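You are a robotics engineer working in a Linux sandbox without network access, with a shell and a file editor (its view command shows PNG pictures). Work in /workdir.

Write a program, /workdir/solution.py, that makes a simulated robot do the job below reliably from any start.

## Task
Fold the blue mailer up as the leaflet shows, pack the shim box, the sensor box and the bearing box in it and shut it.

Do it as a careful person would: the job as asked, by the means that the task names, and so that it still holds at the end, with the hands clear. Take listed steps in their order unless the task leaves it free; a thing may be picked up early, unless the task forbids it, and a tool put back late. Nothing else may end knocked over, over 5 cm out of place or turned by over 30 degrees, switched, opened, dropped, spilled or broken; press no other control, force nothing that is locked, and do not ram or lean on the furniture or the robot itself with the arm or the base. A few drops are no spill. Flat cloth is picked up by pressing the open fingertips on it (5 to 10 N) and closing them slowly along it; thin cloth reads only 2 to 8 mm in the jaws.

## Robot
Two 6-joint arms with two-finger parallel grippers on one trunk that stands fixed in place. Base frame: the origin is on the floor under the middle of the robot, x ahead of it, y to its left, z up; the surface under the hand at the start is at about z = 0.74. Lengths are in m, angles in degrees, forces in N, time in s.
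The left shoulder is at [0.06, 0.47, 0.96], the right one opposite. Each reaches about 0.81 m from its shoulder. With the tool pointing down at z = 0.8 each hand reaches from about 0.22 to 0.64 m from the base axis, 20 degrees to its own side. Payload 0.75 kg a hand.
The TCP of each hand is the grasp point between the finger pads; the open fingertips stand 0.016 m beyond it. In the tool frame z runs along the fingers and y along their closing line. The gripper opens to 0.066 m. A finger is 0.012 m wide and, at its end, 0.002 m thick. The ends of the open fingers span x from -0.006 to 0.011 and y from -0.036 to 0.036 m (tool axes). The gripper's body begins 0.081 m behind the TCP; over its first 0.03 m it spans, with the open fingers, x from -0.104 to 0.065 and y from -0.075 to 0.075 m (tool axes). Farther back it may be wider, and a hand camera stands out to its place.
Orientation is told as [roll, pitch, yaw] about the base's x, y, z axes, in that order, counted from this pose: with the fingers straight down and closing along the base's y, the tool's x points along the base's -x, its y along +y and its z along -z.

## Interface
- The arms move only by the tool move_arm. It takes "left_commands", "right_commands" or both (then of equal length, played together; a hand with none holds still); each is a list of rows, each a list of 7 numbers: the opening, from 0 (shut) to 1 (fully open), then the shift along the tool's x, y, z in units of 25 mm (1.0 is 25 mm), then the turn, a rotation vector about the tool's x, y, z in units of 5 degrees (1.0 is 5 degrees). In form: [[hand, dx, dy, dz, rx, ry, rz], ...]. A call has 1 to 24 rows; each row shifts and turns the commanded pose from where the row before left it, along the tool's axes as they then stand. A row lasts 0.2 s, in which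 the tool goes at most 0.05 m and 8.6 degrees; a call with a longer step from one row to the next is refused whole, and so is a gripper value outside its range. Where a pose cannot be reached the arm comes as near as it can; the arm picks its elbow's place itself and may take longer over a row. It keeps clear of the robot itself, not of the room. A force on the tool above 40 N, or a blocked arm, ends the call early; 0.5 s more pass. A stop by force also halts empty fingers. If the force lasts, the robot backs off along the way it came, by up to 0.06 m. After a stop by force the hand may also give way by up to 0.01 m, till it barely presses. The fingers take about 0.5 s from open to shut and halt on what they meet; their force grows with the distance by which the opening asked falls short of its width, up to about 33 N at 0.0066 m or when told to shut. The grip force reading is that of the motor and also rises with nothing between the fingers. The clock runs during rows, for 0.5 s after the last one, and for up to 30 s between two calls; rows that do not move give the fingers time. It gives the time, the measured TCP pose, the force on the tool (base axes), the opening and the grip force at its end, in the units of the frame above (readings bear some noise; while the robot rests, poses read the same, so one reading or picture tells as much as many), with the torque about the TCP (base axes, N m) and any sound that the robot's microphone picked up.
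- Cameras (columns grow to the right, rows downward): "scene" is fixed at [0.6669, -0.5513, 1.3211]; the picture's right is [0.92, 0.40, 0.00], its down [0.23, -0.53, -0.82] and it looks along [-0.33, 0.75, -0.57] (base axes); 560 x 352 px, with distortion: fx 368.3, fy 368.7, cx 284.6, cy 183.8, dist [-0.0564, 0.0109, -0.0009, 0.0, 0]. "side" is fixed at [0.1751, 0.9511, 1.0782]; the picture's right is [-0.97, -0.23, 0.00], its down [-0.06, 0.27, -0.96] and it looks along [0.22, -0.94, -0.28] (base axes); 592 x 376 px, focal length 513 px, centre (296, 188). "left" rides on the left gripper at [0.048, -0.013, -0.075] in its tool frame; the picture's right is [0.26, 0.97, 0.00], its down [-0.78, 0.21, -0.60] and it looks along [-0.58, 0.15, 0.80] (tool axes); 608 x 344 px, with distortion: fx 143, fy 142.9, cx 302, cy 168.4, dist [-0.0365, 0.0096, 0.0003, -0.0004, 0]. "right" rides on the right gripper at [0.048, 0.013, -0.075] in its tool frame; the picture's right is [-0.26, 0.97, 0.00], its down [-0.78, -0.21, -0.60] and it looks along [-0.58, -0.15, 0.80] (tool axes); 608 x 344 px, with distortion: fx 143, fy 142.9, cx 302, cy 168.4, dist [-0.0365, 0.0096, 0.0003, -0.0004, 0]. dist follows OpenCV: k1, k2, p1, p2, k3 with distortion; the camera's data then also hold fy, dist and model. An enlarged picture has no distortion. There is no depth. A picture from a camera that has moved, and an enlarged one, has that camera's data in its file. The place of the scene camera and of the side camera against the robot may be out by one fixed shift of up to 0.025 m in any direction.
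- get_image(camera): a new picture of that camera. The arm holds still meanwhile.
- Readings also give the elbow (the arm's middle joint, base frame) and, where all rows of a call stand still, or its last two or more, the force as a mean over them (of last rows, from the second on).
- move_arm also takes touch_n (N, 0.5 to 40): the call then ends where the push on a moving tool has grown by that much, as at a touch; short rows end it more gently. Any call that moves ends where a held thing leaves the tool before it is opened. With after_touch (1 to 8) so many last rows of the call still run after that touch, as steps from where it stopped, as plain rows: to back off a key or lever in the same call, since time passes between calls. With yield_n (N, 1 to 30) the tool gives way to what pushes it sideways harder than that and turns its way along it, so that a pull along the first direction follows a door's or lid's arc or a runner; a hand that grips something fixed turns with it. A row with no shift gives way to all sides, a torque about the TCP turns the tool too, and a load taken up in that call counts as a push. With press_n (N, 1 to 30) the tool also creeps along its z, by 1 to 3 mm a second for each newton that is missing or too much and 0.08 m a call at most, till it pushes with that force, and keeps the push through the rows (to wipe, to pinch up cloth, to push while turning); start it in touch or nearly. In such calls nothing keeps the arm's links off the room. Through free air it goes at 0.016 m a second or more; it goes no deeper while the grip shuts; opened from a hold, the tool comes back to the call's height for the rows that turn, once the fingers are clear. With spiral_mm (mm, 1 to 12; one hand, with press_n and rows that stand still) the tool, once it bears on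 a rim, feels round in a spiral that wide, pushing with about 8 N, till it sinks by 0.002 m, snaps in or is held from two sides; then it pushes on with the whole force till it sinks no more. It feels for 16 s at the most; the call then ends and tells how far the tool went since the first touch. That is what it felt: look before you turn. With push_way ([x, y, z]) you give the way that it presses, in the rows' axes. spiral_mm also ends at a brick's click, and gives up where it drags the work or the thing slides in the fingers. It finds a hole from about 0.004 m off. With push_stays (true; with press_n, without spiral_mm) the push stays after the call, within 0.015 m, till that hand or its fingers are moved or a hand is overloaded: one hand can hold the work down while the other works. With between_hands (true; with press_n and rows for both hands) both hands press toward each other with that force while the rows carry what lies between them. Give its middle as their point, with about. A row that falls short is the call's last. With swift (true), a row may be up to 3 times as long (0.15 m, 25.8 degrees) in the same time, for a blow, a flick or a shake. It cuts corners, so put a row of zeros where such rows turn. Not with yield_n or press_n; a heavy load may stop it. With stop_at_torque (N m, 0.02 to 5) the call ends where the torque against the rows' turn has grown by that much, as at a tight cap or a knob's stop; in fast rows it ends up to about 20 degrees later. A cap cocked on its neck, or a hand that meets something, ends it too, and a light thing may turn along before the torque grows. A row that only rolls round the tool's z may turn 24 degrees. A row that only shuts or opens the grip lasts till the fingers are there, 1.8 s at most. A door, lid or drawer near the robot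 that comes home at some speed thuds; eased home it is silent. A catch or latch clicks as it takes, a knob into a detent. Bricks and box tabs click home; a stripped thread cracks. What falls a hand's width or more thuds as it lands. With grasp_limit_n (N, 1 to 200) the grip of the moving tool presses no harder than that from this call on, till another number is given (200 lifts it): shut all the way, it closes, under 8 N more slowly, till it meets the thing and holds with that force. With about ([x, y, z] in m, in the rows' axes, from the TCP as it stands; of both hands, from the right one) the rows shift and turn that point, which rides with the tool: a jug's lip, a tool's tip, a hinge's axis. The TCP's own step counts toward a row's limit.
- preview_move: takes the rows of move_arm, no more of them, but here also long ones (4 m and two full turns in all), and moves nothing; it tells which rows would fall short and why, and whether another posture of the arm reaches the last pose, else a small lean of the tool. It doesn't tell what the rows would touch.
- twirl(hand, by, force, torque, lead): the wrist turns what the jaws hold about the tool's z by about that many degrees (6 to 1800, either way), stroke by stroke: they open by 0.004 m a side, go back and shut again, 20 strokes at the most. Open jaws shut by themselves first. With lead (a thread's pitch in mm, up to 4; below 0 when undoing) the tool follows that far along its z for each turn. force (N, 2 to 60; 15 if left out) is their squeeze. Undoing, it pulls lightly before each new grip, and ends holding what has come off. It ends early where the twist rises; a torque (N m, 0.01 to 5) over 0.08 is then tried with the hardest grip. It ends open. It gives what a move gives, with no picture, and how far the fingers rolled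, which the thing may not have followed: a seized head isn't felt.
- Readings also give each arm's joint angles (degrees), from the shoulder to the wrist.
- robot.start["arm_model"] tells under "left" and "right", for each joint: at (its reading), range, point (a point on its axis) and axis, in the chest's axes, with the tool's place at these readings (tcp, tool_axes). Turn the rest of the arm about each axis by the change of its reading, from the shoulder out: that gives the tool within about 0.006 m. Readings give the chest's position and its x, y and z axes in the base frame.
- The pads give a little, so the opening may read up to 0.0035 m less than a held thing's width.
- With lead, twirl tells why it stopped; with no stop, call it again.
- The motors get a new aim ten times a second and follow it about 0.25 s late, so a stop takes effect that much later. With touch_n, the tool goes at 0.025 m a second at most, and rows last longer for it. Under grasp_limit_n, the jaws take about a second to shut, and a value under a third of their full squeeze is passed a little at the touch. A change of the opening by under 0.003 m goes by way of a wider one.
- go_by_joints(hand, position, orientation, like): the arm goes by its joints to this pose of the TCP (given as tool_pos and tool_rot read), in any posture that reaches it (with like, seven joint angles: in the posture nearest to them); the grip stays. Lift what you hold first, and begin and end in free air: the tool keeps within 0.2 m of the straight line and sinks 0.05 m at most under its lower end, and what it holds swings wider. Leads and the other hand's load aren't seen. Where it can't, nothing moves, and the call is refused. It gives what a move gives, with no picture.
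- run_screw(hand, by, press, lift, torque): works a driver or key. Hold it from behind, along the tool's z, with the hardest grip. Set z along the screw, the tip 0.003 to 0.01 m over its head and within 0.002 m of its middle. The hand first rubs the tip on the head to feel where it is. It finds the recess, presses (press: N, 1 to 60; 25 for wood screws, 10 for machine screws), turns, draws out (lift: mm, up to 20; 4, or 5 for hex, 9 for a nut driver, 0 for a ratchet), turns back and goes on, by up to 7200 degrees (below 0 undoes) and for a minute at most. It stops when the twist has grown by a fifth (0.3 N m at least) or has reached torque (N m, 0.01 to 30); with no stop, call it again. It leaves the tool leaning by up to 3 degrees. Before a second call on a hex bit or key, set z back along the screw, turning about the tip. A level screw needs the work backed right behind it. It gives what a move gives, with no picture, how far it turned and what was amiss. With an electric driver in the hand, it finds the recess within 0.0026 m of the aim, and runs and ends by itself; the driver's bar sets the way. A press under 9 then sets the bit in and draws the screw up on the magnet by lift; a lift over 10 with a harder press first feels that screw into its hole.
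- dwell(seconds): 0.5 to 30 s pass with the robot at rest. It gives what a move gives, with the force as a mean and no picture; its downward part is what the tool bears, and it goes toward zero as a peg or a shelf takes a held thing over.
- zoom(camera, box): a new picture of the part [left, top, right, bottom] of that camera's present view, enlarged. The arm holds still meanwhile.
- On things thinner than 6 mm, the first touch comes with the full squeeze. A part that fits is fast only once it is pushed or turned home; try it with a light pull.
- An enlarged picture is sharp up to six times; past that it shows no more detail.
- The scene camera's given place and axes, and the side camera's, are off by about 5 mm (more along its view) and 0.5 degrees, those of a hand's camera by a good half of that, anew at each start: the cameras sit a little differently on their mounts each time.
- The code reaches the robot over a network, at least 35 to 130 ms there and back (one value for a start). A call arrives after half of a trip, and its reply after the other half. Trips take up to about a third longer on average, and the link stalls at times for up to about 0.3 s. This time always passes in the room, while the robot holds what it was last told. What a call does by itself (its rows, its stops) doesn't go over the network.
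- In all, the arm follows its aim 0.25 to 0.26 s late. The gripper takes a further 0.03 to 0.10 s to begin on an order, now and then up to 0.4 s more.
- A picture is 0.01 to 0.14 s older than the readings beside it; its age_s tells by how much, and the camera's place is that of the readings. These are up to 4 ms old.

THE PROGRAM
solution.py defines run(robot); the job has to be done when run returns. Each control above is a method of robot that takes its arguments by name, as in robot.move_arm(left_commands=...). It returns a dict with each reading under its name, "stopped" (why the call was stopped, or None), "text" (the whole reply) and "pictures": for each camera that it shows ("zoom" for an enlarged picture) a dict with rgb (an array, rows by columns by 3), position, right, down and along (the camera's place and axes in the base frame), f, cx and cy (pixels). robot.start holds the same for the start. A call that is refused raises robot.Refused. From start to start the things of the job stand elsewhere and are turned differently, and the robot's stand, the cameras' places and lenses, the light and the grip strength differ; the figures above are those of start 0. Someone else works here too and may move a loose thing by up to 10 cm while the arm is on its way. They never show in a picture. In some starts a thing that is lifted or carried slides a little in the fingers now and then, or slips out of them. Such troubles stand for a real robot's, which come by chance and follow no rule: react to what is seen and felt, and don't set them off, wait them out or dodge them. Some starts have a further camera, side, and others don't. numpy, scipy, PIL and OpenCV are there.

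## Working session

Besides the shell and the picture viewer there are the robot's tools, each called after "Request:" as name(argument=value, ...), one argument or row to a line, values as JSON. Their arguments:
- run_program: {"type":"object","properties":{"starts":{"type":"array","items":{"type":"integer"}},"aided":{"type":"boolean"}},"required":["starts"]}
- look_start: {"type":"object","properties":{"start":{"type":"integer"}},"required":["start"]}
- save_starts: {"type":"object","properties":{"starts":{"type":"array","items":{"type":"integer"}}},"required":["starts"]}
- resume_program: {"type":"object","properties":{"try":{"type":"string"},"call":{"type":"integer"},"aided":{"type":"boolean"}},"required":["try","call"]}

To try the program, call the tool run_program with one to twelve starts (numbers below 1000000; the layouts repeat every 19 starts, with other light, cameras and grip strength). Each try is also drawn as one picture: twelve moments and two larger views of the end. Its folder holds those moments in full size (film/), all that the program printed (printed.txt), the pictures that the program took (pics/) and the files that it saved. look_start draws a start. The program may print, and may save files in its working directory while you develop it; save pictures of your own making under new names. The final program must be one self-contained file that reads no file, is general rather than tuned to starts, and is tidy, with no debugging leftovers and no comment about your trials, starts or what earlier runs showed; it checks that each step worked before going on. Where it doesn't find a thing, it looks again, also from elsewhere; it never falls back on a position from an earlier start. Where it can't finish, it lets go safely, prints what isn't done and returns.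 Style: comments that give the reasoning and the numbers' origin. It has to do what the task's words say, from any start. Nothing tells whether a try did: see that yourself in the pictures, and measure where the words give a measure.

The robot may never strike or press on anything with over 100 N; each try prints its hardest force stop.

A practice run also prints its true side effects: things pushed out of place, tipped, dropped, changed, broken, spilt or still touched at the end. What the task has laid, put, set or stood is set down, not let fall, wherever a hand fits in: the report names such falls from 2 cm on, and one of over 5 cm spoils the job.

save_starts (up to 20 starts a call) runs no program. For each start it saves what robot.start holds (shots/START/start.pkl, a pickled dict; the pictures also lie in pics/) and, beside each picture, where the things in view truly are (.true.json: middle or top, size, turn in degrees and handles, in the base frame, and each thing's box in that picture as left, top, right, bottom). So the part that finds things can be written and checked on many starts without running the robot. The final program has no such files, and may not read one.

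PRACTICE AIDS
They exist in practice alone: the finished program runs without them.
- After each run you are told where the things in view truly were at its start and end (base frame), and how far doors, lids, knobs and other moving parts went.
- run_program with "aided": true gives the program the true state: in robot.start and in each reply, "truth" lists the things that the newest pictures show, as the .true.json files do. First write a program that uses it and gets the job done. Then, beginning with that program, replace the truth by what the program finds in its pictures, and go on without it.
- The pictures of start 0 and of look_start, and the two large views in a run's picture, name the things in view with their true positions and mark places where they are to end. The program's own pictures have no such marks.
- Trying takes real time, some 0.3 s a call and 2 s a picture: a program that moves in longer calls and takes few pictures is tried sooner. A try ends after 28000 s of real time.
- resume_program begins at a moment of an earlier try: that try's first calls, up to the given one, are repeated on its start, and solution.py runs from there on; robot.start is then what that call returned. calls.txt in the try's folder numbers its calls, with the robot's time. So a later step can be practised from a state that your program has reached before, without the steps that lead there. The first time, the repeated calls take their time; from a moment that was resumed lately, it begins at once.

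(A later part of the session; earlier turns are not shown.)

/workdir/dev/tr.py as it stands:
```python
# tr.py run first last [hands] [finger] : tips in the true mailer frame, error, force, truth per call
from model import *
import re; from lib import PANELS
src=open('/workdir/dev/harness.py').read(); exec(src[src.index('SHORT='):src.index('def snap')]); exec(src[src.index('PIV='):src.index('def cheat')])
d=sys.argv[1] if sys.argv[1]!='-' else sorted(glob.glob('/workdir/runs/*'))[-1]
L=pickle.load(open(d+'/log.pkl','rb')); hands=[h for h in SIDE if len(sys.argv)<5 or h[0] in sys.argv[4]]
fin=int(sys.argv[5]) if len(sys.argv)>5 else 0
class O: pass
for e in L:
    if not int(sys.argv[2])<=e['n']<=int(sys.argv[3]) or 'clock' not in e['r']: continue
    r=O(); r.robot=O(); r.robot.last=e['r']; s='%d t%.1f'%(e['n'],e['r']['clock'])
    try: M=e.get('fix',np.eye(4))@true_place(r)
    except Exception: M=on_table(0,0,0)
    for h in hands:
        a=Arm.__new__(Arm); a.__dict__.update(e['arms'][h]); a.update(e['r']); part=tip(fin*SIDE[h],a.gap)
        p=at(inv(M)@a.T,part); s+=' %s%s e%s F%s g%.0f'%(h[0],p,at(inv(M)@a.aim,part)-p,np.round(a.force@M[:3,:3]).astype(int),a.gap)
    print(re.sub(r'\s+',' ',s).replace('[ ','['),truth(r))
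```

```bash
cd /workdir && cat src/e_fold.py src/f_walls.py src/g_ears.py src/h_sides.py; cat dev/x24.py
```

```text
# ---------------------------------------------------------------- ways of working the card

def shift_blank(rig, mailer, goal, spots):
    """Slide the mailer to goal under a fingertip of each hand: the pads grip the card far better
    than the table does, so the hands' readings also tell where it has got to. Of the spots, given
    for the left half, each hand takes the one nearest to x = 340, well within reach and off the trunk."""
    poses = {h: placed(tilted(-80 * s, 18, -20 * s),
                       min((at(mailer.T, (x, s * y, CARD + 0.7)) for x, y in spots), key=lambda p: abs(p[0] - 340)))
             for h, s in SIDE.items()}
    rig.move({h: [(pose(p=50 * Z) @ poses[h], 0)] for h in SIDE}, 200, 50)
    rig.hold(poses, 5)
    before = np.array([at(inv(mailer.T) @ rig[h].T, tip()) for h in SIDE])
    # The table's drag (friction about 0.5) is given to the joints too, or the fingers would dig in.
    way = np.array([at(blend(mailer.T, goal, t), before) for t in np.linspace(0, 1, 6)])
    rig.move({h: [(placed(poses[h][:3, :3], b), 0, 3 * (b - a) / (np.linalg.norm(b - a) + 1) - 5 * Z)
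                  for a, b in zip(way[:-1, k], way[1:, k])] for k, h in enumerate(SIDE)}, 40)
    after = np.array([at(rig[h].T, tip()) for h in SIDE])
    yaw = np.degrees(np.diff([np.arctan2(*(p[0] - p[1])[1::-1]) for p in (before, after)]))[0]
    mailer.T = on_table(*(after.mean(0) - rot(yaw * Z) @ before.mean(0))[:2], yaw)
    rig.let_up(*SIDE, by=50)


def lift_edge(rig, h, edge, length, tilt, angle, seconds, newtons):
    """Raise a flat flap by its cut edge and keep it up till its crease has taken a set; tells whether
    it stayed up. edge is a frame at the foot of the edge, with x outward. One fingertip lands on the
    table just outside, closes on the edge with a limited force, and rises with it by friction. The
    other finger either stands on the card behind the crease (tilt None) or hovers over the flap."""
    arm, clear, axis = rig[h], 3.0, edge[:3, 1]
    lean = np.degrees(2.8 / FULL_GAP) if tilt is None else tilt
    R = max((edge[:3, :3] @ rot(lean * Y) @ rot(yaw * Z) @ DOWN for yaw in (90, -90)),
            key=lambda R: -abs(inverse(h, placed(R, edge[:3, 3]))[5]))
    finger = np.sign(R[:, 1] @ edge[:3, 0])

    def to(z):
        return placed(R, at(edge, (clear, 0, z)), tip(finger, FULL_GAP))
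    rig.move({h: [(to(35), FULL_GAP)]}, 200, 50)
    rig.move({h: [to(8)]}, 60)
    rig.settle(h, within=1.5)
    rig.move({h: [to(-2)]}, 15, free=False)
    arm.from_here()
    T, shut = arm.T, FULL_GAP - 14
    if tilt is None:
        arm.part, arm.drag, arm.push = tip(-finger, FULL_GAP), np.zeros(6), -10 * Z
        pivot = at(T, arm.part)
        T = pose(p=-clear / 2 * edge[:3, 0]) @ T
        rig.move({h: [(turn_about(pivot, 0.5 * axis) @ T, shut)] + [turn_about(pivot, 0.5 * axis) @ T] * 4},
                 free=False, squeeze=newtons)
        way = [turn_about(pivot, -a * length / (FULL_GAP - clear) * axis) @ T for a in np.linspace(0, angle, 9)[1:]]
    else:
        shut = FULL_GAP - 22
        rig.move({h: [(T, shut)] + [T] * 6}, free=False, squeeze=newtons)
        way = [turn_about(at(edge, (-length, 0, CARD / 2)), -a * axis) @ T for a in np.linspace(0, angle, 9)[1:]]
    try:
        rig.move({h: way}, 20, 10, free=False)
        if arm.gap > shut + 2:
            rig.wait(seconds)
    except GiveUp:
        pass
    held = arm.gap > shut + 2
    arm.from_here()
    arm.part, arm.push = tip(), NO_PUSH
    rig.move({h: [(arm.aim, FULL_GAP), pose(p=15 * Z + 6 * edge[:3, 0]) @ arm.aim]}, 60, free=False, least=0.4)
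    return held


# ---------------------------------------------------------------- front and back wall

SET = 0.58      # a crease that is held bent for 12 s keeps this share of the angle
WORK = on_table(402, 3, 0)


def lean_on(rig, h, steps, newtons=0.0, speed=30):
    """Lead a fingertip through steps of (pose, gap, normal) against a springy flap. The arm is softer
    than the crease, so the push along the normal is raised by what the last step fell short."""
    arm = rig[h]
    for T, gap, normal in steps:
        arm.part = arm.part * (1, 0, 1) + np.sign(arm.part) * Y * gap / 2
        rig.move({h: [(T, gap, newtons * normal)]}, speed, 20, free=False)
        short = normal @ (at(arm.aim, arm.part) - at(arm.T, arm.part))
        newtons = float(np.clip(newtons + 0.7 * short / arm.give(normal), 0, 12))
    return newtons


def along(table, x):
    """The table's other columns, interpolated at x in its first."""
    table = np.array(table, float)
    return [np.interp(x, table[:, 0], column) for column in table.T[1:]]


# The left hand as a fork, one finger behind the wall's left end and the ear between the fingers:
# wall angle, then the tool's direction, tilt, roll and opening that keep it off the table and the lid.
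FORK = {"back wall": [(0, -90, 60, 0, 66), (12, -90, 65, 5, 66), (25, -95, 72, 20, 66), (40, -100, 75, 35, 66),
                      (60, -100, 76, 55, 66), (80, -96, 74, 75, 66), (98, -95, 71, 92, 66), (112, -95, 67, 92, 66),
                      (134, -95, 65, 93, 66), (144, -99, 59, 100, 66), (160, -95, 52, 102, 66)],
        "front wall": [(0, -90, 60, 0, 66), (12, -90, 64, -5, 66), (25, -85, 68, -20, 66), (40, -80, 70, -35, 66),
                       (60, -80, 67, -55, 66), (80, -84, 63, -75, 66), (98, -85, 61, -90, 66), (112, -85, 59, -90, 56),
                       (126, -82, 56, -90, 46), (140, -80, 52, -90, 36), (160, -80, 46, -90, 30)]}


def fork(mailer, wall, angle, y=82, z=0, r=57):
    """Pose, opening and push direction of the fork with its fingertip r up the wall's outer face."""
    toward, tilt, roll, gap = along(FORK[wall], angle)
    frame = mailer.frame(wall, {wall: angle})
    point = at(frame, (np.sign(PANELS[wall][1][0]) * (56.5 + r), y, z))
    # Past upright the push turns downward, so that the table's friction alone can hold the mailer.
    way = mailer.frame(wall, {wall: np.interp(angle, (0, 80, 104, 130, 160), (0, 80, 136, 168, 173))})[:3, 2]
    return placed(mailer.tool("left", toward, tilt, toward + 90, roll), point, tip(1, gap)), gap, way


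def hold_floor(rig, mailer, h, spot, lean, newtons=16):
    T = placed(mailer.tool(h, *lean), at(mailer.T, (*spot, CARD + 1.5)))
    rig.travel({h: (pose(p=40 * Z) @ T, 0)})
    rig.hold({h: T}, newtons)


def fork_under(rig, mailer, wall, spot, lean):
    """Slide a finger under the raised left ear and on under the flat wall."""
    arm, end = rig["left"], np.sign(PANELS[wall][1][0])
    arm.part = tip(1, FULL_GAP)

    def to(y, tilt, z):
        return placed(mailer.tool("left", -90, tilt, 0), at(mailer.T, (104 * end, y, z)), arm.part)
    rig.move({"left": [to(155, 30, 25), to(152, 60, 10), to(150, 60, 3)]}, 80)
    rig.settle("left")
    hold_floor(rig, mailer, "right", spot, lean, 14)
    rig.move({"left": [fork(mailer, wall, 0, 125, 3, 52)[0],
                       (fork(mailer, wall, 0, 88, 3, 52)[0], FULL_GAP, -1.5 * mailer.T[:3, 1])]}, 30, free=False)


def fork_in(rig, mailer, wall):
    angle = mailer.angles[wall] - 7
    rig["left"].part = tip(1, FULL_GAP)
    out, gap, _ = fork(mailer, wall, angle, y=175)
    rig.travel({"left": (pose(p=50 * Z) @ out, gap)})
    rig.move({"left": [out, fork(mailer, wall, angle)[0]]}, 80)


def fork_out(rig, mailer, wall, held):
    """Let the wall spring back from where it was held, and draw the fork out sideways."""
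    mailer.angles[wall] = SET * held
    T, gap, way = fork(mailer, wall, (held + 2 * SET * held) / 3)
    rig.move({"left": [(T, gap, way), (*fork(mailer, wall, SET * held)[:2], NO_PUSH)]}, 40, 20, free=False)
    out = fork(mailer, wall, SET * held - 7, y=175)[0]
    rig.move({"left": [fork(mailer, wall, SET * held - 7)[0], out, pose(p=70 * Z) @ out]}, 100)
    rig["left"].part = tip()


def drag(rig, mailer, h, shift):
    """The hand that holds the floor down slides the mailer along."""
    arm = rig[h]
    arm.from_here()
    start = arm.aim
    rig.move({h: [(pose(p=0.1 * shift) @ start, 0, 6 * unit(shift) - 12 * Z), pose(p=shift) @ start]}, 35, free=False)
    mailer.T = pose(p=(at(arm.T, tip()) - at(start, tip())) * (1, 1, 0)) @ mailer.T


def raise_wall(rig, mailer, wall):
    """Lift the wall's left ear, get a finger under it and keep the wall upright till it has taken a set."""
    end = np.sign(PANELS[wall][1][0])
    spot, lean = {1: ((5, -10), (5, 30, -85)), -1: ((15, -40), (-45, 24, -178))}[end]
    rig.travel({"left": (placed(mailer.tool("left", -90, 10, 0), at(mailer.T, (92 * end, 170, 130))), FULL_GAP),
                "right": (placed(mailer.tool("right", *lean), at(mailer.T, (-20, -150, 140))), 0)})
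    for _ in range(4):
        if lift_edge(rig, "left", mailer.T @ pose(rot(90 * Z), (92 * end, 142.5, 0)), 52.5, None, 24, 5, 5.5):
            break
        survey(rig, mailer)
    else:
        raise GiveUp("the ear of the %s would not lift" % wall)
    trace(rig, "lifted")
    fork_under(rig, mailer, wall, spot, lean)
    lean_on(rig, "left", [fork(mailer, wall, a) for a in (12, 25, 40, 52, 64, 76, 82)])
    rig.wait(8)
    trace(rig, "up")
    fork_out(rig, mailer, wall, 84)
    drag(rig, mailer, "right", WORK[:3, 3] - mailer.T[:3, 3])
    rig.let_up("right", by=40)


def overbend(rig, mailer, wall, angle):
    """Bend a raised wall far over the floor, so that it springs back to upright."""
    arm, helper, end = rig["left"], rig["right"], np.sign(PANELS[wall][1][0])
    spot, lean = {1: ((-38, -15), (0, 47, -90)), -1: ((26, -81), (-90, 50, -88))}[end]
    if end < 0:
        # The helper's rail has to pass under the lid's wing.
        R = mailer.tool("right", *lean)
        rig.move({"right": [pose(p=mailer.T[:3, :3] @ (-30, -110, 50)) @ helper.aim]})
        rig.travel({"right": (placed(R, at(mailer.T, (-10, -150, 70))), 0)})
        rig.move({"right": [placed(R, at(mailer.T, (15, -125, 16)))]})
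        rig.hold({"right": placed(R, at(mailer.T, (*spot, CARD + 1.5)))}, 22)
    else:
        hold_floor(rig, mailer, "right", spot, lean, 19)
    grip, y, r = helper.T, 82, 62
    fork_in(rig, mailer, wall)
    lean_on(rig, "left", [fork(mailer, wall, a, r=r) for a in
                          np.r_[np.arange(mailer.angles[wall] + 8, 94, 12), 100]])

    def press(a, newtons):
        T, gap, way = fork(mailer, wall, a, y, r=r)
        arm.part = tip(1, gap)
        return T, gap, newtons * way

    def felt():
        """The wall's angle from the fingertip's place; the finger meets the front wall 5 mm ahead of its tip."""
        x, _, z = at(inv(mailer.T @ pose(p=(56.5 * end, 0, CARD / 2))) @ arm.T, arm.part)
        return np.degrees(np.arctan2(z, x * end) + (2 if end > 0 else -2) / np.hypot(x, z))
    newtons = 6.0
    for a in (110, 122, 134, 143) + (angle,) * 8:
        rig.move({"left": [press(a - 2, newtons)]}, 15, 10, free=False)
        rig.wait(1.5 if a < angle else 2.5)
        mailer.T, grip = pose(p=(at(helper.T, tip()) - at(grip, tip())) * (1, 1, 0)) @ mailer.T, helper.T
        trace(rig, "F%.1f felt %.0f" % (newtons, felt()))
        newtons = float(np.clip(newtons + 0.6 * (a - felt()) + 2.5 * (a < angle), 5, 28))
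    held = felt()
    rig.move({"left": [press(135, 6), press(122, 3)]}, 45, 30, free=False)
    fork_out(rig, mailer, wall, held)
    rig.let_up("right", by=10)
    rig.move({"right": [pose(p=mailer.T[:3, :3] @ way) @ helper.aim
                        for way in {1: [(-10, -30, 40)], -1: [(-10, -50, 5), (-40, -80, 70)]}[end]]})


# ---------------------------------------------------------------- the ears

def beside(mailer, h):
    """Above the side flap and ahead of the lid's wing: from here a hand gets anywhere without brushing the card."""
    return placed(mailer.tool(h, -70, 25, -130), at(mailer.T, (-35, 200 * SIDE[h], 150)))


def enter_floor(rig, mailer, h, x, y, tilt, newtons=22):
    """Come in between the raised walls and hold the floor down, y toward the hand's own side."""
    R = mailer.tool(h, 0, tilt, -180)
    T = placed(R, at(mailer.T, (x, y * SIDE[h], CARD + 1.5)))
    rig.travel({h: (placed(R, at(mailer.T, (-15, y * SIDE[h], 120))), 0)})
    rig.move({h: [pose(p=mailer.T[:3, :3] @ (-4, 0, 40)) @ T]})
    rig.hold({h: T}, newtons)


def leave_floor(rig, mailer, h):
    rig.let_up(h, by=10)
    y = at(inv(mailer.T) @ rig[h].aim, tip())[1]
    rig.move({h: [placed(mailer.tool(h, 0, 14, -180), at(mailer.T, (-22, y, 120)))]})
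    rig.travel({h: (beside(mailer, h), 0)})


def fold_ear(rig, mailer, h, wall):
    """The open hand comes from the side. Its inner finger sweeps the ear round; then the jaws pinch
    ear and wall together, so that the ear is overbent and the wall is put upright at the same time."""
    arm, s, end = rig[h], SIDE[h], np.sign(PANELS[wall][1][0])
    R = mailer.tool(h, -88, 66, 2, 88) if end > 0 else mailer.tool(h, -88, 52, 2, -88)
    inner = np.sign(-end * R[:, 1] @ mailer.T[:3, 0])
    ear = "%s %s ear" % (h, wall.split()[0])

    def step(angle, pinch, radius=36.0):
        frame = mailer.frame(ear, {ear: angle, wall: 91 if pinch else 86})
        point = at(frame, (end * (56.5 + 40), s * (90 + radius), -1))
        gap = radius * sind(angle) + 5 if pinch else FULL_GAP
        newtons = max(0, angle) / 40
        push = newtons * (-s * sind(angle) * mailer.T[:3, 1] if pinch else frame[:3, 2])
        return placed(R, point, tip(inner, gap)), gap, push
    start = step(-28, False, 44)[0]
    rig.travel({h: (pose(p=60 * s * mailer.T[:3, 1] + 70 * Z) @ start, FULL_GAP)})
    rig.move({h: [pose(p=30 * s * mailer.T[:3, 1]) @ start, start]}, 100)
    arm.part = tip(inner, FULL_GAP)
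    for a, r in ((0, 44), (25, 42), (50, 39), (75, 36), (100, 36)):
        rig.move({h: [step(a, False, r)]}, 30, free=False)
    arm.part = tip()
    for a in (118, 140, 160, 175):
        rig.move({h: [step(a, True)]}, 25, free=False, least=0.6, squeeze=200)
    rig.wait(7)
    trace(rig, "held gap %.0f" % arm.gap)
    rig.move({h: [step(a, True)[:2] + (NO_PUSH,) for a in (150, 125, 105, 90)]}, 30, free=False, least=0.6)
    mailer.angles[ear] = 95
    out = pose(p=75 * s * mailer.T[:3, 1]) @ arm.aim
    rig.move({h: [out, pose(p=40 * s * mailer.T[:3, 1] + 60 * Z) @ out]}, 100)


def fold_ears(rig, mailer, h):
    """The other hand holds the floor; for the front ear its finger leans back as a stop for the wall."""
    other = OTHER[h]
    enter_floor(rig, mailer, other, -4, 28, 16)
    point = at(rig[other].aim, tip())
    rig.move({other: [placed(mailer.tool(other, 0, 26, -180), point)]}, free=False)
    trace(rig, "stop")
    fold_ear(rig, mailer, h, "front wall")
    rig.travel({h: (beside(mailer, h), FULL_GAP)})
    rig.move({other: [placed(mailer.tool(other, 0, 16, -180), point)]}, free=False)
    trace(rig, "front")
    fold_ear(rig, mailer, h, "back wall")
    rig.travel({h: (beside(mailer, h), FULL_GAP)})
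    leave_floor(rig, mailer, other)


# ---------------------------------------------------------------- the double side walls

def on_flap(mailer, h, wall, curl, r):
    """A point on the inner wall's outer face, r from its crease, and that face's inward normal, with
    the outer wall at the angle wall and the two creases at the wall's top bent by curl in all."""
    top = np.interp(curl, (0, 40, 90, 110, 150, 163, 172, 180), (0, 24, 62, 68, 92, 90, 74, 72))
    frame = mailer.frame(h + " inner wall", {h + " outer wall": wall, h + " wall top": top, h + " inner wall": curl - top})
    return at(frame, (0, SIDE[h] * (173.1 + r), 0)), frame[:3, 2]


def straddle(rig, mailer, h):
    """Hold the floor down with the inner finger, the outer one beyond the side wall: so the gripper's
    rail is out of the way of the inner wall that the other hand rolls over."""
    arm, s = rig[h], SIDE[h]
    R, arm.part = mailer.T[:3, :3] @ rot(4 * s * X) @ tilted(0, 12, 180), tip(s, FULL_GAP)
    rig.travel({h: (placed(R, at(mailer.T, (-12, 62 * s, 120)), arm.part), FULL_GAP)})
    T = placed(R, at(mailer.T, (0, 65 * s, CARD + 1.5)), arm.part)
    rig.move({h: [pose(p=40 * Z) @ T]})
    rig.hold({h: T}, 22)


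def unstraddle(rig, mailer, h):
    rig.let_up(h, by=10)
    rig.move({h: [pose(p=mailer.T[:3, :3] @ (-15, 5 * SIDE[h], 100)) @ rig[h].aim]})
    rig[h].part = tip()
    rig.travel({h: (beside(mailer, h), FULL_GAP)})


def catch_flap(rig, mailer, h):
    """Raise the flat side flap by its end. The outer fingertip lands on the table just beyond the cut
    edge, closes on it and rises with it by friction; the flap is kept up till it has taken a set."""
    arm, s, gap = rig[h], SIDE[h], FULL_GAP - 18
    out = s * mailer.T[:3, 1]

    def to(z):
        return placed(mailer.tool(h, -90, 10, 0), at(mailer.T, (0, s * 248.5, z)), tip(s, FULL_GAP))
    rig.travel({h: (to(35), FULL_GAP)})
    rig.move({h: [to(8)]}, 60)
    rig.settle(h, within=1.5)
    rig.move({h: [to(-1.5)]}, 15, free=False)
    arm.from_here()
    T, arm.part, arm.drag = arm.T, tip(s, gap), np.zeros(6)
    low = pose(p=-9 * sind(10) * Z) @ T
    rig.move({h: [(T, FULL_GAP, -6 * Z), (low, gap, -6 * Z - 4 * out), low, low, low]}, free=False, squeeze=200)
    trace(rig, "closed")
    rig.move({h: [(pose(p=z * Z) @ low, gap, -4 * out) for z in (0, 1, 2.5, 5)]}, free=False, least=0.6)
    trace(rig, "first")
    rig.move({h: [(pose(p=79 * (sind(a) * Z - (1 - cosd(a)) * out)) @ low, gap, -4 * out) for a in range(8, 45, 4)]},
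             20, free=False)
    trace(rig, "up")
    rig.wait(5)
    trace(rig, "held")
    arm.from_here()
    arm.part, arm.push = tip(), NO_PUSH
    rig.move({h: [(pose(p=15 * out) @ arm.aim, FULL_GAP), pose(p=35 * out + 15 * Z) @ arm.aim]}, 60, free=False, least=0.4)


def curl_flap(rig, mailer, h):
    """One finger scoops under the flap's raised end and keeps the flap curled up till its three
    creases have taken a set."""
    arm, s = rig[h], SIDE[h]
    out, arm.part = s * mailer.T[:3, 1], tip(s, FULL_GAP)

    def to(y, tilt, z):
        return placed(mailer.tool(h, -90, tilt, 0), at(mailer.T, (0, s * y, z)), arm.part)

    def scoop(wall, curl, r, tilt=60, gap=FULL_GAP, newtons=0):
        point, normal = on_flap(mailer, h, wall, curl, r)
        swing, arm.part = max(0, wall - 20) / 4, tip(s, gap)
        return placed(mailer.tool(h, swing - 90, tilt, swing), point, arm.part), gap, newtons * normal
    rig.move({h: [(to(262, 35, 35), FULL_GAP), to(258, 60, 12), to(255, 60, 4)]}, 80)
    rig.settle(h)
    rig.move({h: [to(224, 60, 4)]}, 30, free=False)
    for step in ((8, 18, 54), (18, 24, 54, 60, 66, 0.5), (34, 30, 52, 60, 66, 1), (52, 32, 50, 60, 60, 1.5),
                 (70, 34, 48, 60, 45, 2), (86, 40, 46, 58, 25, 2.5), (90, 60, 46, 55, 5, 3), (90, 78, 46, 52, 0, 4)):
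        rig.move({h: [scoop(*step)]}, 40, 25, free=False)
    rig.wait(6)
    trace(rig, "held")
    rig.move({h: [scoop(80, 54, 46, 55, 0, 1.5), scoop(60, 46, 48, 55, 0), scoop(36, 34, 52, 55, 0)]}, 60, free=False)
    rig.move({h: [pose(p=50 * out) @ arm.aim, pose(p=70 * out + 60 * Z) @ arm.aim]}, 100)
    arm.part = tip()


def roll_flap(rig, mailer, h):
    """The inner finger rolls the curled flap over and down into the box, while the outer one backs
    the outer wall; then the jaws close on the double wall, and the tabs click into the floor."""
    arm, s = rig[h], SIDE[h]

    def step(wall, curl, r, tilt, newtons):
        point, normal = on_flap(mailer, h, wall, curl, r)
        # The hand leans away from the lid, to keep its camera off the wing.
        R = mailer.T[:3, :3] @ rot(-s * tilt * X) @ tilted(0, 10, -170 * s)
        gap = np.clip((94.7 - s * at(inv(mailer.T), point)[1]) / cosd(tilt) / cosd(10), 0, FULL_GAP) if wall > 85 else FULL_GAP
        arm.part = tip(s, gap)
        return placed(R, point, arm.part), gap, newtons * normal
    start = step(20, 25, 42, 15, 0)[0]
    rig.travel({h: (pose(p=70 * Z) @ start, FULL_GAP)})
    rig.move({h: [step(30, 35, 45, 18, 0)]}, 80)
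    for row in ((56, 50, 50, 20, 0), (66, 60, 52, 22, 1), (80, 72, 52, 22, 1.5), (89, 90, 52, 22, 2), (90, 110, 52, 18, 2),
                (90, 130, 57, 12, 2), (90, 150, 63, 5, 1), (90, 162, 65, 1, 0), (90, 172, 65, 0, 0), (90, 180, 65, 0, 0)):
        rig.move({h: [step(*row)]}, 30, free=False, squeeze=200)
        trace(rig, "roll %s gap %.0f" % (row[:2], arm.gap))
    arm.from_here()
    T, rig.heard = arm.aim, ""
    rig.move({h: [(T, 0)] * 3}, free=False, squeeze=10)
    for drop in (3, 6, 9):
        rig.move({h: [(pose(p=-drop * Z) @ T, 0, -8 * Z)] * 2}, 20, free=False)
        trace(rig, "down gap %.0f" % arm.gap)
    arm.from_here()
    arm.part = tip()
    rig.move({h: [(arm.aim, 26, NO_PUSH)] * 3}, free=False, squeeze=200)
    mailer.angles.update({h + " outer wall": 90, h + " wall top": 82, h + " inner wall": 98})
    rig.move({h: [pose(p=mailer.T[:3, :3] @ (-12, 0, 100)) @ arm.aim]}, 60)
    rig.travel({h: (beside(mailer, h), FULL_GAP)})
    return "click" in rig.heard


def fold_side(rig, mailer, h):
    straddle(rig, mailer, OTHER[h])
    for _ in range(5):
        catch_flap(rig, mailer, h)
        mailer.angles.update({h + " wall top": 5, h + " inner wall": 8})
        survey(rig, mailer)
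        trace(rig, "caught")
        if at(inv(mailer.T) @ mailer.frame(h + " inner wall"), (0, 245 * SIDE[h], 0))[2] > 7:
            break
    else:
        raise GiveUp("the %s flap would not lift" % h)
    curl_flap(rig, mailer, h)
    mailer.angles.update({h + " outer wall": 50, h + " wall top": 31, h + " inner wall": 11})
    survey(rig, mailer)
    trace(rig, "curled")
    roll_flap(rig, mailer, h)
    unstraddle(rig, mailer, OTHER[h])
def experiment(rig,m):
    m=revive(m); TR['only']='F B lid'
    for W in ('back wall','front wall'):
        if m.angles[W]<20: raise_wall(rig,m,W); survey(rig,m); ck(W[0]+'45',rig,m)
        if m.angles[W]<75: overbend(rig,m,W,151); m.angles['lid']=-12; survey(rig,m); ck(W[0]+'90',rig,m)
    rig.travel({h:(beside(m,h),66) for h in SIDE}); survey(rig,m); TR['only']='F B lid Lfe Lbe Rfe Rbe'
    for h in SIDE: 
        if m.angles[h+' back ear']<60: fold_ears(rig,m,h); survey(rig,m); ck('ears_'+h,rig,m)
    for h in SIDE:
        N=h[0].upper(); TR['only']='F B %sout %stop %sin'%(N,N,N); TR['hands']=h[0]
        if m.angles[h+' outer wall']<80: fold_side(rig,m,h); survey(rig,m); ck('side_'+h,rig,m)
```

```bash
cd /workdir && python3 dev/tr.py - 138 147 lr 1; tail -12 runs/065_start1/calls.txt | cut -c1-200; ls runs/065_start1 runs/065_start1/film; cat dev/harness.py; cat src/c_blank.py
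```

```text
138 t218.4 l[-91.8 137.2 22.7] e[-0.4 -1.5 -0.3] F[-3 9 17] g58 r[-18.3 -151.3 143.3] e[-0.9 0.9 -3.3] F[3 2 -2] g0 M(397,4,1 y8 t0) Lfe=24 Lbe=-18 Ltop=1 Rbe=-21
139 t219.8 l[-91.5 148.9 37.9] e[-0.9 -0.2 1.1] F[5 -10 -5] g66 r[-18.3 -149.4 143.4] e[-0.9 0.9 -3.4] F[4 2 -3] g0 M(398,2,1 y8 t0) Lfe=8 Lbe=-18 Ltop=1 Rbe=-21
140 t223.0 l[-106.3 151.6 2.9] e[0.1 -0.9 0.1] F[-3 9 10] g66 r[-18.4 -149.4 143.7] e[-0.8 1. -3.7] F[4 3 -1] g0 M(398,2,1 y8 t0) Lfe=8 Ltop=1 Rfe=1 Rbe=-21
141 t223.8 l[-106.1 151.3 2.9] e[-0.1 -0.6 0.2] F[-3 5 9] g66 r[-18.4 -149.4 143.7] e[-0.8 1. -3.7] F[3 3 -1] g0 M(398,2,1 y8 t0) Lfe=8 Ltop=1 Rfe=1 Rbe=-21
142 t225.6 l[-106. 151.1 2.9] e[-0.2 -0.3 0.2] F[-3 5 9] g66 r[13.9 -38.4 45.6] e[0.6 0.3 -1.1] F[-6 -6 3] g0 M(398,2,1 y8 t0) B=83 lid=-15 Lfe=8 Ltop=1 Rfe=1 Rbe=-21
143 t226.8 l[-105.9 150.7 3.1] e[-0.3 -0. 0. ] F[-4 5 9] g66 r[11.6 -37.9 8.9] e[3. -0.2 2.6] F[-2 -2 4] g0 M(398,2,1 y8 t0) B=83 lid=-15 Lfe=8 Ltop=1 Rfe=1 Rbe=-21
144 t227.9 l[-106.1 150.3 3.1] e[-0.4 0.1 0. ] F[-3 5 9] g66 r[15.3 -37.6 4.8] e[-1.1 -0.9 -2.8] F[-6 -5 5] g0 M(398,3,0 y8 t0) B=83 lid=-15 Lfe=8 Ltop=1 Rfe=1 Rbe=-21
145 t228.9 l[-105.9 150. 3.1] e[-0.6 0.4 0.1] F[-3 5 7] g66 r[15.3 -37.7 4.4] e[-0. 0.2 0.4] F[0 1 11] g0 M(398,3,0 y8 t0) B=83 lid=-15 Lfe=8 Ltop=1 Rfe=1 Rbe=-21
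146 t230.4 l[-102. 141.1 2.9] e[-8.4 -52.5 0.1] F[1 -3 0] g66 r[15.3 -37.5 4.5] e[0.1 0.1 0.3] F[-3 -3 3] g0 M(398,2,0 y8 t0) B=83 lid=-15 Lfe=8 Ltop=1 Rfe=1 Rbe=-21
135 207.5 s move_arm
136 209.1 s move_arm
137 212.8 s move_arm
138 218.4 s dwell
139 219.8 s move_arm
140 223.0 s move_arm
141 223.8 s move_arm
142 225.6 s move_arm
143 226.8 s move_arm
144 227.9 s move_arm
145 228.9 s move_arm
146 230.4 s move_arm
runs/065_start1:
calls.txt
ck_b90.pkl
film
film.png
log.pkl
out.txt
pics
printed.txt
solution.py

runs/065_start1/film:
00_48s.png
01_60s.png
02_72s.png
03_89s.png
04_100s.png
05_113s.png
06_129s.png
07_145s.png
08_162s.png
09_194s.png
10_213s.png
11_230s.png

# ================= development only =================
import pickle, os, sys, time
np.set_printoptions(precision=1,suppress=True,linewidth=200)
class Spy:
    def __init__(s,robot,n=0):
        s.robot=robot; s.start=robot.start; s.Refused=robot.Refused; s.n=n; s.log=[]; s.last=robot.start; s.rig=None; s.tag=''
    def __getattr__(s,name):
        f=getattr(s.robot,name)
        def call(**k):
            r=f(**k); s.n+=1
            if 'clock' in r: s.last=r
            elif 'truth' in r: s.last=dict(s.last,truth=r['truth'])
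            e=dict(n=s.n,name=name,k=k,r=dict(r),tag=s.tag)
            if s.rig: e['arms']={h:dict(a.__dict__) for h,a in s.rig.arms.items()}; e['scene_fix']=s.rig.scene_fix; e['fix']=getattr(s.rig,'fix',np.eye(4))
            s.log.append(e)
            for line in r.get('text','').split('\n'):
                if 'clock' in r and not line.startswith(('left_','right_','chest','clock')) and 'joints allow' not in line: say('   [%d] TEXT'%s.n,line[:300])
            return r
        return call
_out=None
def say(*a):
    global _out
    if _out is None: _out=open('out.txt','w')
    print(*a,file=_out,flush=True)
SHORT={'front wall':'F','back wall':'B','lid':'lid','tuck flap':'tuck'}
for _s in ('left','right'):
    for _k,_v in (('front ear','fe'),('back ear','be'),('outer wall','out'),('wall top','top'),('inner wall','in'),('lid wing','wing')): SHORT[_s+' '+_k]=_s[0].upper()+_v
def truth(rig,only=None):
    tr={t['name']:t for t in rig.robot.last.get('truth',[])}; o=[]
    if 'blue mailer' in tr: m=tr['blue mailer']; o.append('M(%d,%d,%d y%d t%s)'%(*(1000*np.array(m['centre'])-[0,0,741]),wrap(m['yaw']+90),m['tilt']))
    for k,v in SHORT.items():
        t=tr.get('blue mailer '+k)
        if t and (only is None and abs(t['now'])>0.6 or only and v in only.split()): o.append('%s=%d'%(v,round(t['now'])))
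    return ' '.join(o)
def snap(rig,centre,cam='scene',w=200,name=''):
    P=View(rig.robot.start0[cam]); px=P.project(np.array(centre,float)); d=at(inv(P.T),centre)[2]; r=P.f[0]*w/d
    b=np.clip([px[0]-r,px[1]-.63*r,px[0]+r,px[1]+.63*r],0,np.r_[P.size,P.size])
    t=rig.robot.tag; rig.robot.tag='snap '+name; v=rig.look(cam,b); rig.robot.tag=t; return v
def checkpoint(name,rig,**state):
    d={k:v for k,v in rig.__dict__.items() if k!='robot'}
    pickle.dump(dict(n=rig.robot.n,arms={h:a.__dict__ for h,a in rig.arms.items()},rig={k:v for k,v in d.items() if k!='arms'},state=state,start0=rig.robot.start0),open('ck_%s.pkl'%name,'wb'))
    say('CHECKPOINT',name,'call',rig.robot.n,'t=%.0f'%rig.robot.last.get('clock',0))
def begin(robot,ck=None):
    spy=Spy(robot)
    if ck is None:
        rig=Rig(spy); spy.start0={k:v for k,v in robot.start['pictures'].items()}; state={}
    else:
        c=pickle.load(open(ck,'rb')); rig=Rig.__new__(Rig); rig.__dict__.update(c['rig']); rig.robot=spy; rig.arms={}
        for h,d in c['arms'].items(): a=Arm.__new__(Arm); a.part=tip(); a.__dict__.update(d); rig.arms[h]=a
        spy.n=c['n']; spy.start0=c['start0']; state=c['state']
    spy.rig=rig
    return rig,state
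def run(robot):
    rig,state=begin(robot,CK)
    try: experiment(rig,**state)
    except Exception:
        import traceback; say(traceback.format_exc()[-1200:])
    pickle.dump(rig.robot.log,open('log.pkl','wb'))
def now(rig,short):
    n='blue mailer '+{v:k for k,v in SHORT.items()}[short]
    t={t['name']:t for t in rig.robot.last['truth']}.get(n); return t['now'] if t else np.nan
PIV={'back wall':(56.5,0),'front wall':(-56.5,0),'lid':(129.5,0),'tuck flap':(239.3,0)}
for _h,_s in SIDE.items():
    for _k,_v in (('front ear',(-93.8,90)),('back ear',(93.8,90)),('outer wall',(0,93.2)),('wall top',(0,166.2)),('inner wall',(0,173.1)),('lid wing',(182.9,82.2))): PIV[_h+' '+_k]=(_v[0],_v[1]*_s)
def true_mailer(reply,angles=None):
    tr={t['name']:t for t in reply['truth']}; m=tr['blue mailer']; M=Mailer(np.eye(4))
    if angles: M.angles.update(angles)
    seen={k:tr['blue mailer '+k] for k in PIV if 'blue mailer '+k in tr}
    for k,t in seen.items(): M.angles[k]=t['now']
    def known(k): return k=='floor' or k in seen and known(PANELS[k][0])
    A=[vec(0,0,1)]+[at(M.frame(PANELS[k][0]),(*PIV[k],1.5)) for k in seen if known(PANELS[k][0])]
    Bp=[m['centre']]+[t['pivot'] for k,t in seen.items() if known(PANELS[k][0])]; A=np.array(A); Bp=1000*np.array(Bp)
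    f=lambda x:np.r_[(at(on_table(*x),A)-Bp)[:,:2].ravel(),wrap(x[2]-m['yaw']-90)]
    M.T=on_table(*least_squares(f,[*Bp[0,:2],m['yaw']+90]).x); M.seen=list(seen); return M
def true_place(rig): return true_mailer(rig.robot.last).T
def cheat(rig,m):
    t=true_mailer(rig.robot.last,m.angles); m.T=rig.fix@t.T; m.angles=t.angles
def state(rig,m,tag,hands='lr',only=None,parts={}):
    s=tag+' t%.0f'%rig.robot.last['clock']; I=inv(rig.fix@true_place(rig)) if any(t['name']=='blue mailer' for t in rig.robot.last.get('truth',[])) else inv(m.T)
    for h in SIDE:
        if h[0] in hands:
            a=rig[h]; p=parts.get(h,tip()); s+=' %s%s e%s'%(h[0],np.round(at(I@a.T,p)).astype(int),np.round(at(I@a.aim,p)-at(I@a.T,p)).astype(int))
    say(' '.join(s.split()).replace('[ ','['),truth(rig,only))
def views(rig,name,cams=('scene','left','right')):
    t=rig.robot.tag; rig.robot.tag='view '+name
    for c in cams: rig.look(c)
    rig.robot.tag=t
def preview(rig,ways):
    k={}
    for h,Ts in ways.items():
        c=rig[h].command; rows=[]
        for T in Ts:
            q=rig[h].joints(T); T=forward(h,q+rig[h].lead(q)); rows.append([1.0]+(apart(c,T)/vec(25,25,25,5,5,5)).tolist()); c=T
        k[h+'_commands']=rows
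    return rig.robot.preview_move(**k)
TR=dict(m=None,hands='lr',only=None)
def trace(rig,tag): state(rig,TR['m'],tag,TR['hands'],TR['only'],{h:rig[h].part for h in SIDE})
def revive(d):
    m=Mailer(np.eye(4)); m.__dict__.update(d); TR['m']=m; return m
DRY=False

def survey(rig,m,cams=('scene','left','right')):
    t=rig.robot.tag; rig.robot.tag='survey'
    for c in cams: rig.look(c); rig.robot.log[-1]['prior']=(m.T.copy(),dict(m.angles))
    rig.robot.tag=t; cheat(rig,m)
def ck(name,rig,m): trace(rig,name); checkpoint(name,rig,m=m.__dict__)
def opening(rig):
    blank=spot_blank(View(rig.robot.start['pictures']['scene']))[0]
    rig.move({h:[parked(h)] for h in SIDE},200,40)
    blank=calibrate(rig,blank) if not DRY else blank; m=revive(Mailer(blank).__dict__); rig.look('scene'); rig.fix=blank@inv(true_place(rig))
    return m

# ---------------------------------------------------------------- the flat blank

# The mailer's frame: origin on the table under the middle of its floor, x toward the lid, y to the
# left. Its left half's outline was measured in a rectified, enlarged picture.
CARD = 3.0
HALF_OUTLINE = [
    (-129.5, 10.5), (-129.5, 90), (-127, 90), (-125.5, 117), (-111.5, 142.5), (-64.5, 142.5), (-60, 138),
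    (-58, 138), (-58, 167), (-53.7, 167), (-51, 245), (51, 245), (53.7, 167), (58, 167), (58, 138), (60, 138),
    (64.5, 142.5), (111.5, 142.5), (125.5, 117), (127, 90), (129.5, 90), (129.5, 82.5), (131.5, 82.5),
    (132.7, 90), (137.6, 104), (148.8, 120), (163, 134), (178.5, 146.2), (210.5, 146.2), (232, 82.5),
    (239.3, 82.5), (239.3, 77.7), (283.5, 77.7), (292, 76), (299, 71.3), (303.8, 64), (305.5, 55.7)]
OUTLINE = np.array(HALF_OUTLINE + [(x, -y) for x, y in HALF_OUTLINE[::-1]])


def both_halves(points):
    return points + [(x, -y) for x, y in points[::-1]]


def make_panels():
    """Each panel's parent, a point on its crease, the axis about which it folds up and its outline."""
    panels = {
        "floor": (None, None, None, both_halves([(-56.5, 93.2), (56.5, 93.2)])),
        "front wall": ("floor", (-56.5, 0), Y, both_halves([(-129.5, 90), (-56.5, 90)])),
        "back wall": ("floor", (56.5, 0), -Y, both_halves([(56.5, 90), (129.5, 90)])),
        "lid": ("back wall", (129.5, 0), -Y, both_halves([(129.5, 82.5), (239.3, 82.5)])),
        "tuck flap": ("lid", (239.3, 0), -Y, both_halves(
            [(239.3, 77.7), (283.5, 77.7), (292, 76), (299, 71.3), (303.8, 64), (305.5, 55.7)]))}
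    ear = [(60, 90), (60, 138), (64.5, 142.5), (111.5, 142.5), (125.5, 117), (127, 90)]
    wing = [(131.5, 82.5), (132.7, 90), (137.6, 104), (148.8, 120), (163, 134), (178.5, 146.2), (210.5, 146.2),
            (232, 82.5)]
    for h, s in SIDE.items():
        for name, parent, crease, points in (
                ("front ear", "front wall", 90, [(-x, y) for x, y in ear[::-1]]),
                ("back ear", "back wall", 90, ear),
                ("lid wing", "lid", 82.2, wing),
                ("outer wall", "floor", 93.2, [(-58, 93.2), (-58, 166.2), (58, 166.2), (58, 93.2)]),
                ("wall top", h + " outer wall", 166.2, [(-53.7, 166.2), (-53.7, 173.1), (53.7, 173.1), (53.7, 166.2)]),
                ("inner wall", h + " wall top", 173.1, [(-53.7, 173.1), (-51, 245), (51, 245), (53.7, 173.1)])):
            panels[h + " " + name] = (parent, (0, s * crease), s * X, [(x, s * y) for x, y in points][::s])
    return panels


PANELS = make_panels()


class Mailer:
    """Where the mailer lies and how far each crease stands folded."""

    def __init__(self, T):
        self.T = T
        self.angles = dict.fromkeys(list(PANELS)[1:], 0.0)

    def frame(self, name, bent={}):
        """Takes a point of the flat blank to where this panel has it, with these creases bent anew."""
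        parent, crease, axis, _ = PANELS[name]
        if parent is None:
            return self.T
        return self.frame(parent, bent) @ turn_about(vec(*crease, CARD / 2), bent.get(name, self.angles[name]) * axis)

    def tool(self, h, toward, tilt, yaw, roll=0):
        """Tool axes against the mailer, given for the left hand and mirrored for the right."""
        s = SIDE[h]
        return self.T[:3, :3] @ tilted(s * toward, tilt, s * yaw) @ rot(s * roll * Z)


def outline_samples():
    """Points every 4 mm on the outline's longer edges (not on the tabs), with outward normals."""
    rows = []
    for a, b in zip(OUTLINE, OUTLINE[1:]):
        length, t = np.linalg.norm(b - a), unit(b - a)
        for s in np.arange(3, length - 2.9, 4):
            x, y = a + s * t
            if not (abs(y) > 244 and 17 < abs(x) < 43):
                rows.append([(x, y, 0), (-t[1], t[0], 0)])
    return np.array(rows).transpose(1, 0, 2)


RIM, RIM_OUT = outline_samples()


def blueness(r, b):
    """About +0.3 on the card and -0.3 on the table top, in any of the lights."""
    return (b - r) / (b + r + 20)


def table_grid(step, x=(50, 800), y=(-620, 620), z=TABLE):
    xs, ys = np.meshgrid(np.arange(*x, step), np.arange(*y, step))
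    return np.dstack([xs, ys, np.full(xs.shape, z)])


def spot_blank(view, near=None):
    """Rough pose of the flat blank and the share of it that agrees: the outline's best match in the
    picture seen from above. Blue counts for a pose inside the outline and against it outside, table
    colour the other way round, and whatever hides the table (the dark arms) not at all."""
    step, half = 4, 85
    if near is None:
        grid, yaws = table_grid(step, (-250, 950), (-750, 750)), np.arange(-180, 180, 3.0)
    else:
        grid = table_grid(step, near[0, 3] + vec(-400, 400), near[1, 3] + vec(-400, 400))
        yaws = heading(near) + np.arange(-10, 11, 2.0)
    top = view.from_above(grid)
    blue = blueness(top[..., 0], top[..., 2])
    evidence = np.float32(blue > 0.15) - np.float32(blue < -0.15)
    best = (None, -np.inf)
    for yaw in yaws:
        inside = np.zeros((2 * half + 1,) * 2, np.uint8)
        cv2.fillPoly(inside, [np.int32(np.round(OUTLINE @ rot(yaw * Z)[:2, :2].T / step) + half)], 1)
        template = np.float32(2.0 * inside - cv2.dilate(inside, np.ones((11, 11), np.uint8)))
        _, score, _, (i, j) = cv2.minMaxLoc(cv2.matchTemplate(evidence, template, cv2.TM_CCORR))
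        if score / np.abs(template).sum() > best[1]:
            best = (on_table(*grid[j + half, i + half, :2], yaw), score / np.abs(template).sum())
    return best


def fit_blank(view, T, reaches=(16, 12, 8, 5, 3, 3), spread=(20, 3.5)):
    """The camera's pose in the flat blank's frame, starting from T, with its information matrix."""
    x = np.zeros(6)
    for reach in reaches:
        now = T @ nudge(x)
        # Where the cut edge faces the camera, its foot borders on the table; elsewhere its top does.
        points = RIM + np.outer(((now[:3, 3] - RIM) * RIM_OUT).sum(1) < 0, CARD * Z)
        px, n = view.across(points, np.cross(RIM_OUT, Z), RIM_OUT, now)
        steps = np.arange(-reach - 4, reach + 4.1, 0.5)
        r, _, b = view.sample(px[:, None] + steps[:, None] * n[:, None])
        blue, allowed = blueness(r, b), np.zeros(r.shape, bool)
        allowed[:, 8:-8] = (blue[:, :-16] > 0.1) & (blue[:, 15:-1] < -0.08) & (blue[:, 12:-4] < -0.05) \
            & (r[:, 12:-4] > 60)
        offset, ok = steepest(r, allowed, steps, reach, 15)
        ok &= view.within(px)
        if ok.sum() < 30:
            return None
        P, seen, n = points[ok], (px + offset[:, None] * n)[ok], n[ok]

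        def errors(x):
            return ((view.project(P, T @ nudge(x)) - seen) * n).sum(1)
        x, info = refine(errors, x, np.repeat(np.float64(spread), 3), max(0.5, reach / 4))
    return (T @ nudge(x), info) if np.median(np.abs(errors(x))) < 0.4 else None
```

```bash
cd /workdir && python3 - <<'E'
import pickle
L=pickle.load(open('runs/065_start1/log.pkl','rb'))
for e in L:
    if e['n'] in (145,146): print(e['n'],e['r']['text'][:1500]); print({k:[[round(x,2) for x in r] for r in v] if isinstance(v,list) else v for k,v in e['k'].items()})
E
```

```text
145 clock: 228.9
left_tool_pos: [0.2741, 0.1364, 0.7777]
left_tool_rot: [-59.7, -1.9, 7.3]
left_wrist_force: [-3.8, 4.3, 7.4]
left_wrist_torque: [0.19, 0.12, 0.05]
left_finger_gap: 0.0657
left_grip_force: 0.0
left_joint angles: [40.8, 33.7, 0.0, 139.9, 136.4, 54.9, -87.1]
left_elbow: [0.2231, 0.3291, 1.1767]
right_tool_pos: [0.4082, -0.0333, 0.7574]
right_tool_rot: [-18.3, 16.9, -177.2]
right_wrist_force: [-0.3, 0.6, 11.0]
right_wrist_torque: [0.27, -0.24, 0.05]
right_finger_gap: 0.0
right_grip_force: 26.1
right_joint angles: [51.4, 43.5, 0.0, 87.9, -0.1, 24.0, -134.1]
right_elbow: [0.216, -0.2751, 1.137]
right joints allow a turn about the tool's z of: [310.0, -40.0]
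chest position: [0.0001, -0.0, 0.9601]
chest axes: [[1.0, 0.0, 0.0001], [0.0, 1.0, -0.0001], [-0.0001, 0.0001, 1.0]]
{'right_commands': [[0.0, -0.54, 0.48, 0.25, -0.39, -0.39, 0.07], [0.0, 0.0, -0.0, 0.0, 0.0, 0.0, 0.0]]}
146 clock: 230.4
left_tool_pos: [0.2797, 0.1278, 0.7776]
left_tool_rot: [-59.4, -1.3, 8.9]
left_wrist_force: [1.9, -3.0, 0.5]
left_wrist_torque: [0.22, 0.02, 0.01]
left_finger_gap: 0.066
left_grip_force: 0.0
left_joint angles: [42.1, 33.7, 0.0, 138.3, 138.3, 53.3, -85.3]
left_elbow: [0.22, 0.3251, 1.1759]
right_tool_pos: [0.4081, -0.0333, 0.7575]
right_tool_rot: [-18.2, 16.8, -177.2]
right_wrist_force: [-2.6, -3.0, 3.0]
right_wrist_torque: [0.18, -0.15, 0.01]
right_finger_gap: 0.0
right_grip_force: 25.5
right_joint angles: [51.4, 43.5, 0.0, 87.8, 0.0, 24.1, -134.1]
right_elbow: [0.216, -0.2751, 1.137]
left joints allow a turn about the tool's z of: [90.0, -120.0]
chest position: [0.0001, -0.0002, 0.9601]
chest axes: [[1.0, 0.0, 0.0001], [0.0, 1.0, 0.0], [-0.0001, 0.0, 1.0]]
stops so far: 1, the hardest at 40 N
stopped in row 5 (left hand): the force on the tool passed its limit at 40 N (the readings are from after the stop); the commanded pose is now the measured one
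{'left_commands': [[1.0, 0.01, -0.15, 0.16, 0.01, -0.02, -0.05], [1.0, 0.07, -0.0, 0.19, -0.05, 0.03, -0.04], [1.0, 0.03, -0.11, 0.17, 0.0, -0.0, -0.0], [1.0, 0.03, -0.11, 0.17, 0.0, -0.0, -0.0], [1.0, 0.03, -0.11, 0.17, 0.0, -0.0, -0.0], [1.0, 0.0, -0.12, 0.19, 0.01, 0.0, 0.0], [1.0, 0.0, -0.12, 0.19, 0.01, 0.0, 0.0], [1.0, 0.0, -0.12, 0.19, 0.01, 0.0, 0.0], [1.0, 0.0, -0.12, 0.19, 0.01, 0.0, 0.0], [1.0, 0.0, -0.12, 0.19, 0.01, 0.0, 0.0], [1.0, 0.0, -0.12, 0.19, 0.01, 0.0, 0.0], [1.0, 0.0, -0.12, 0.19, 0.01, 0.0, 0.0]]}
```

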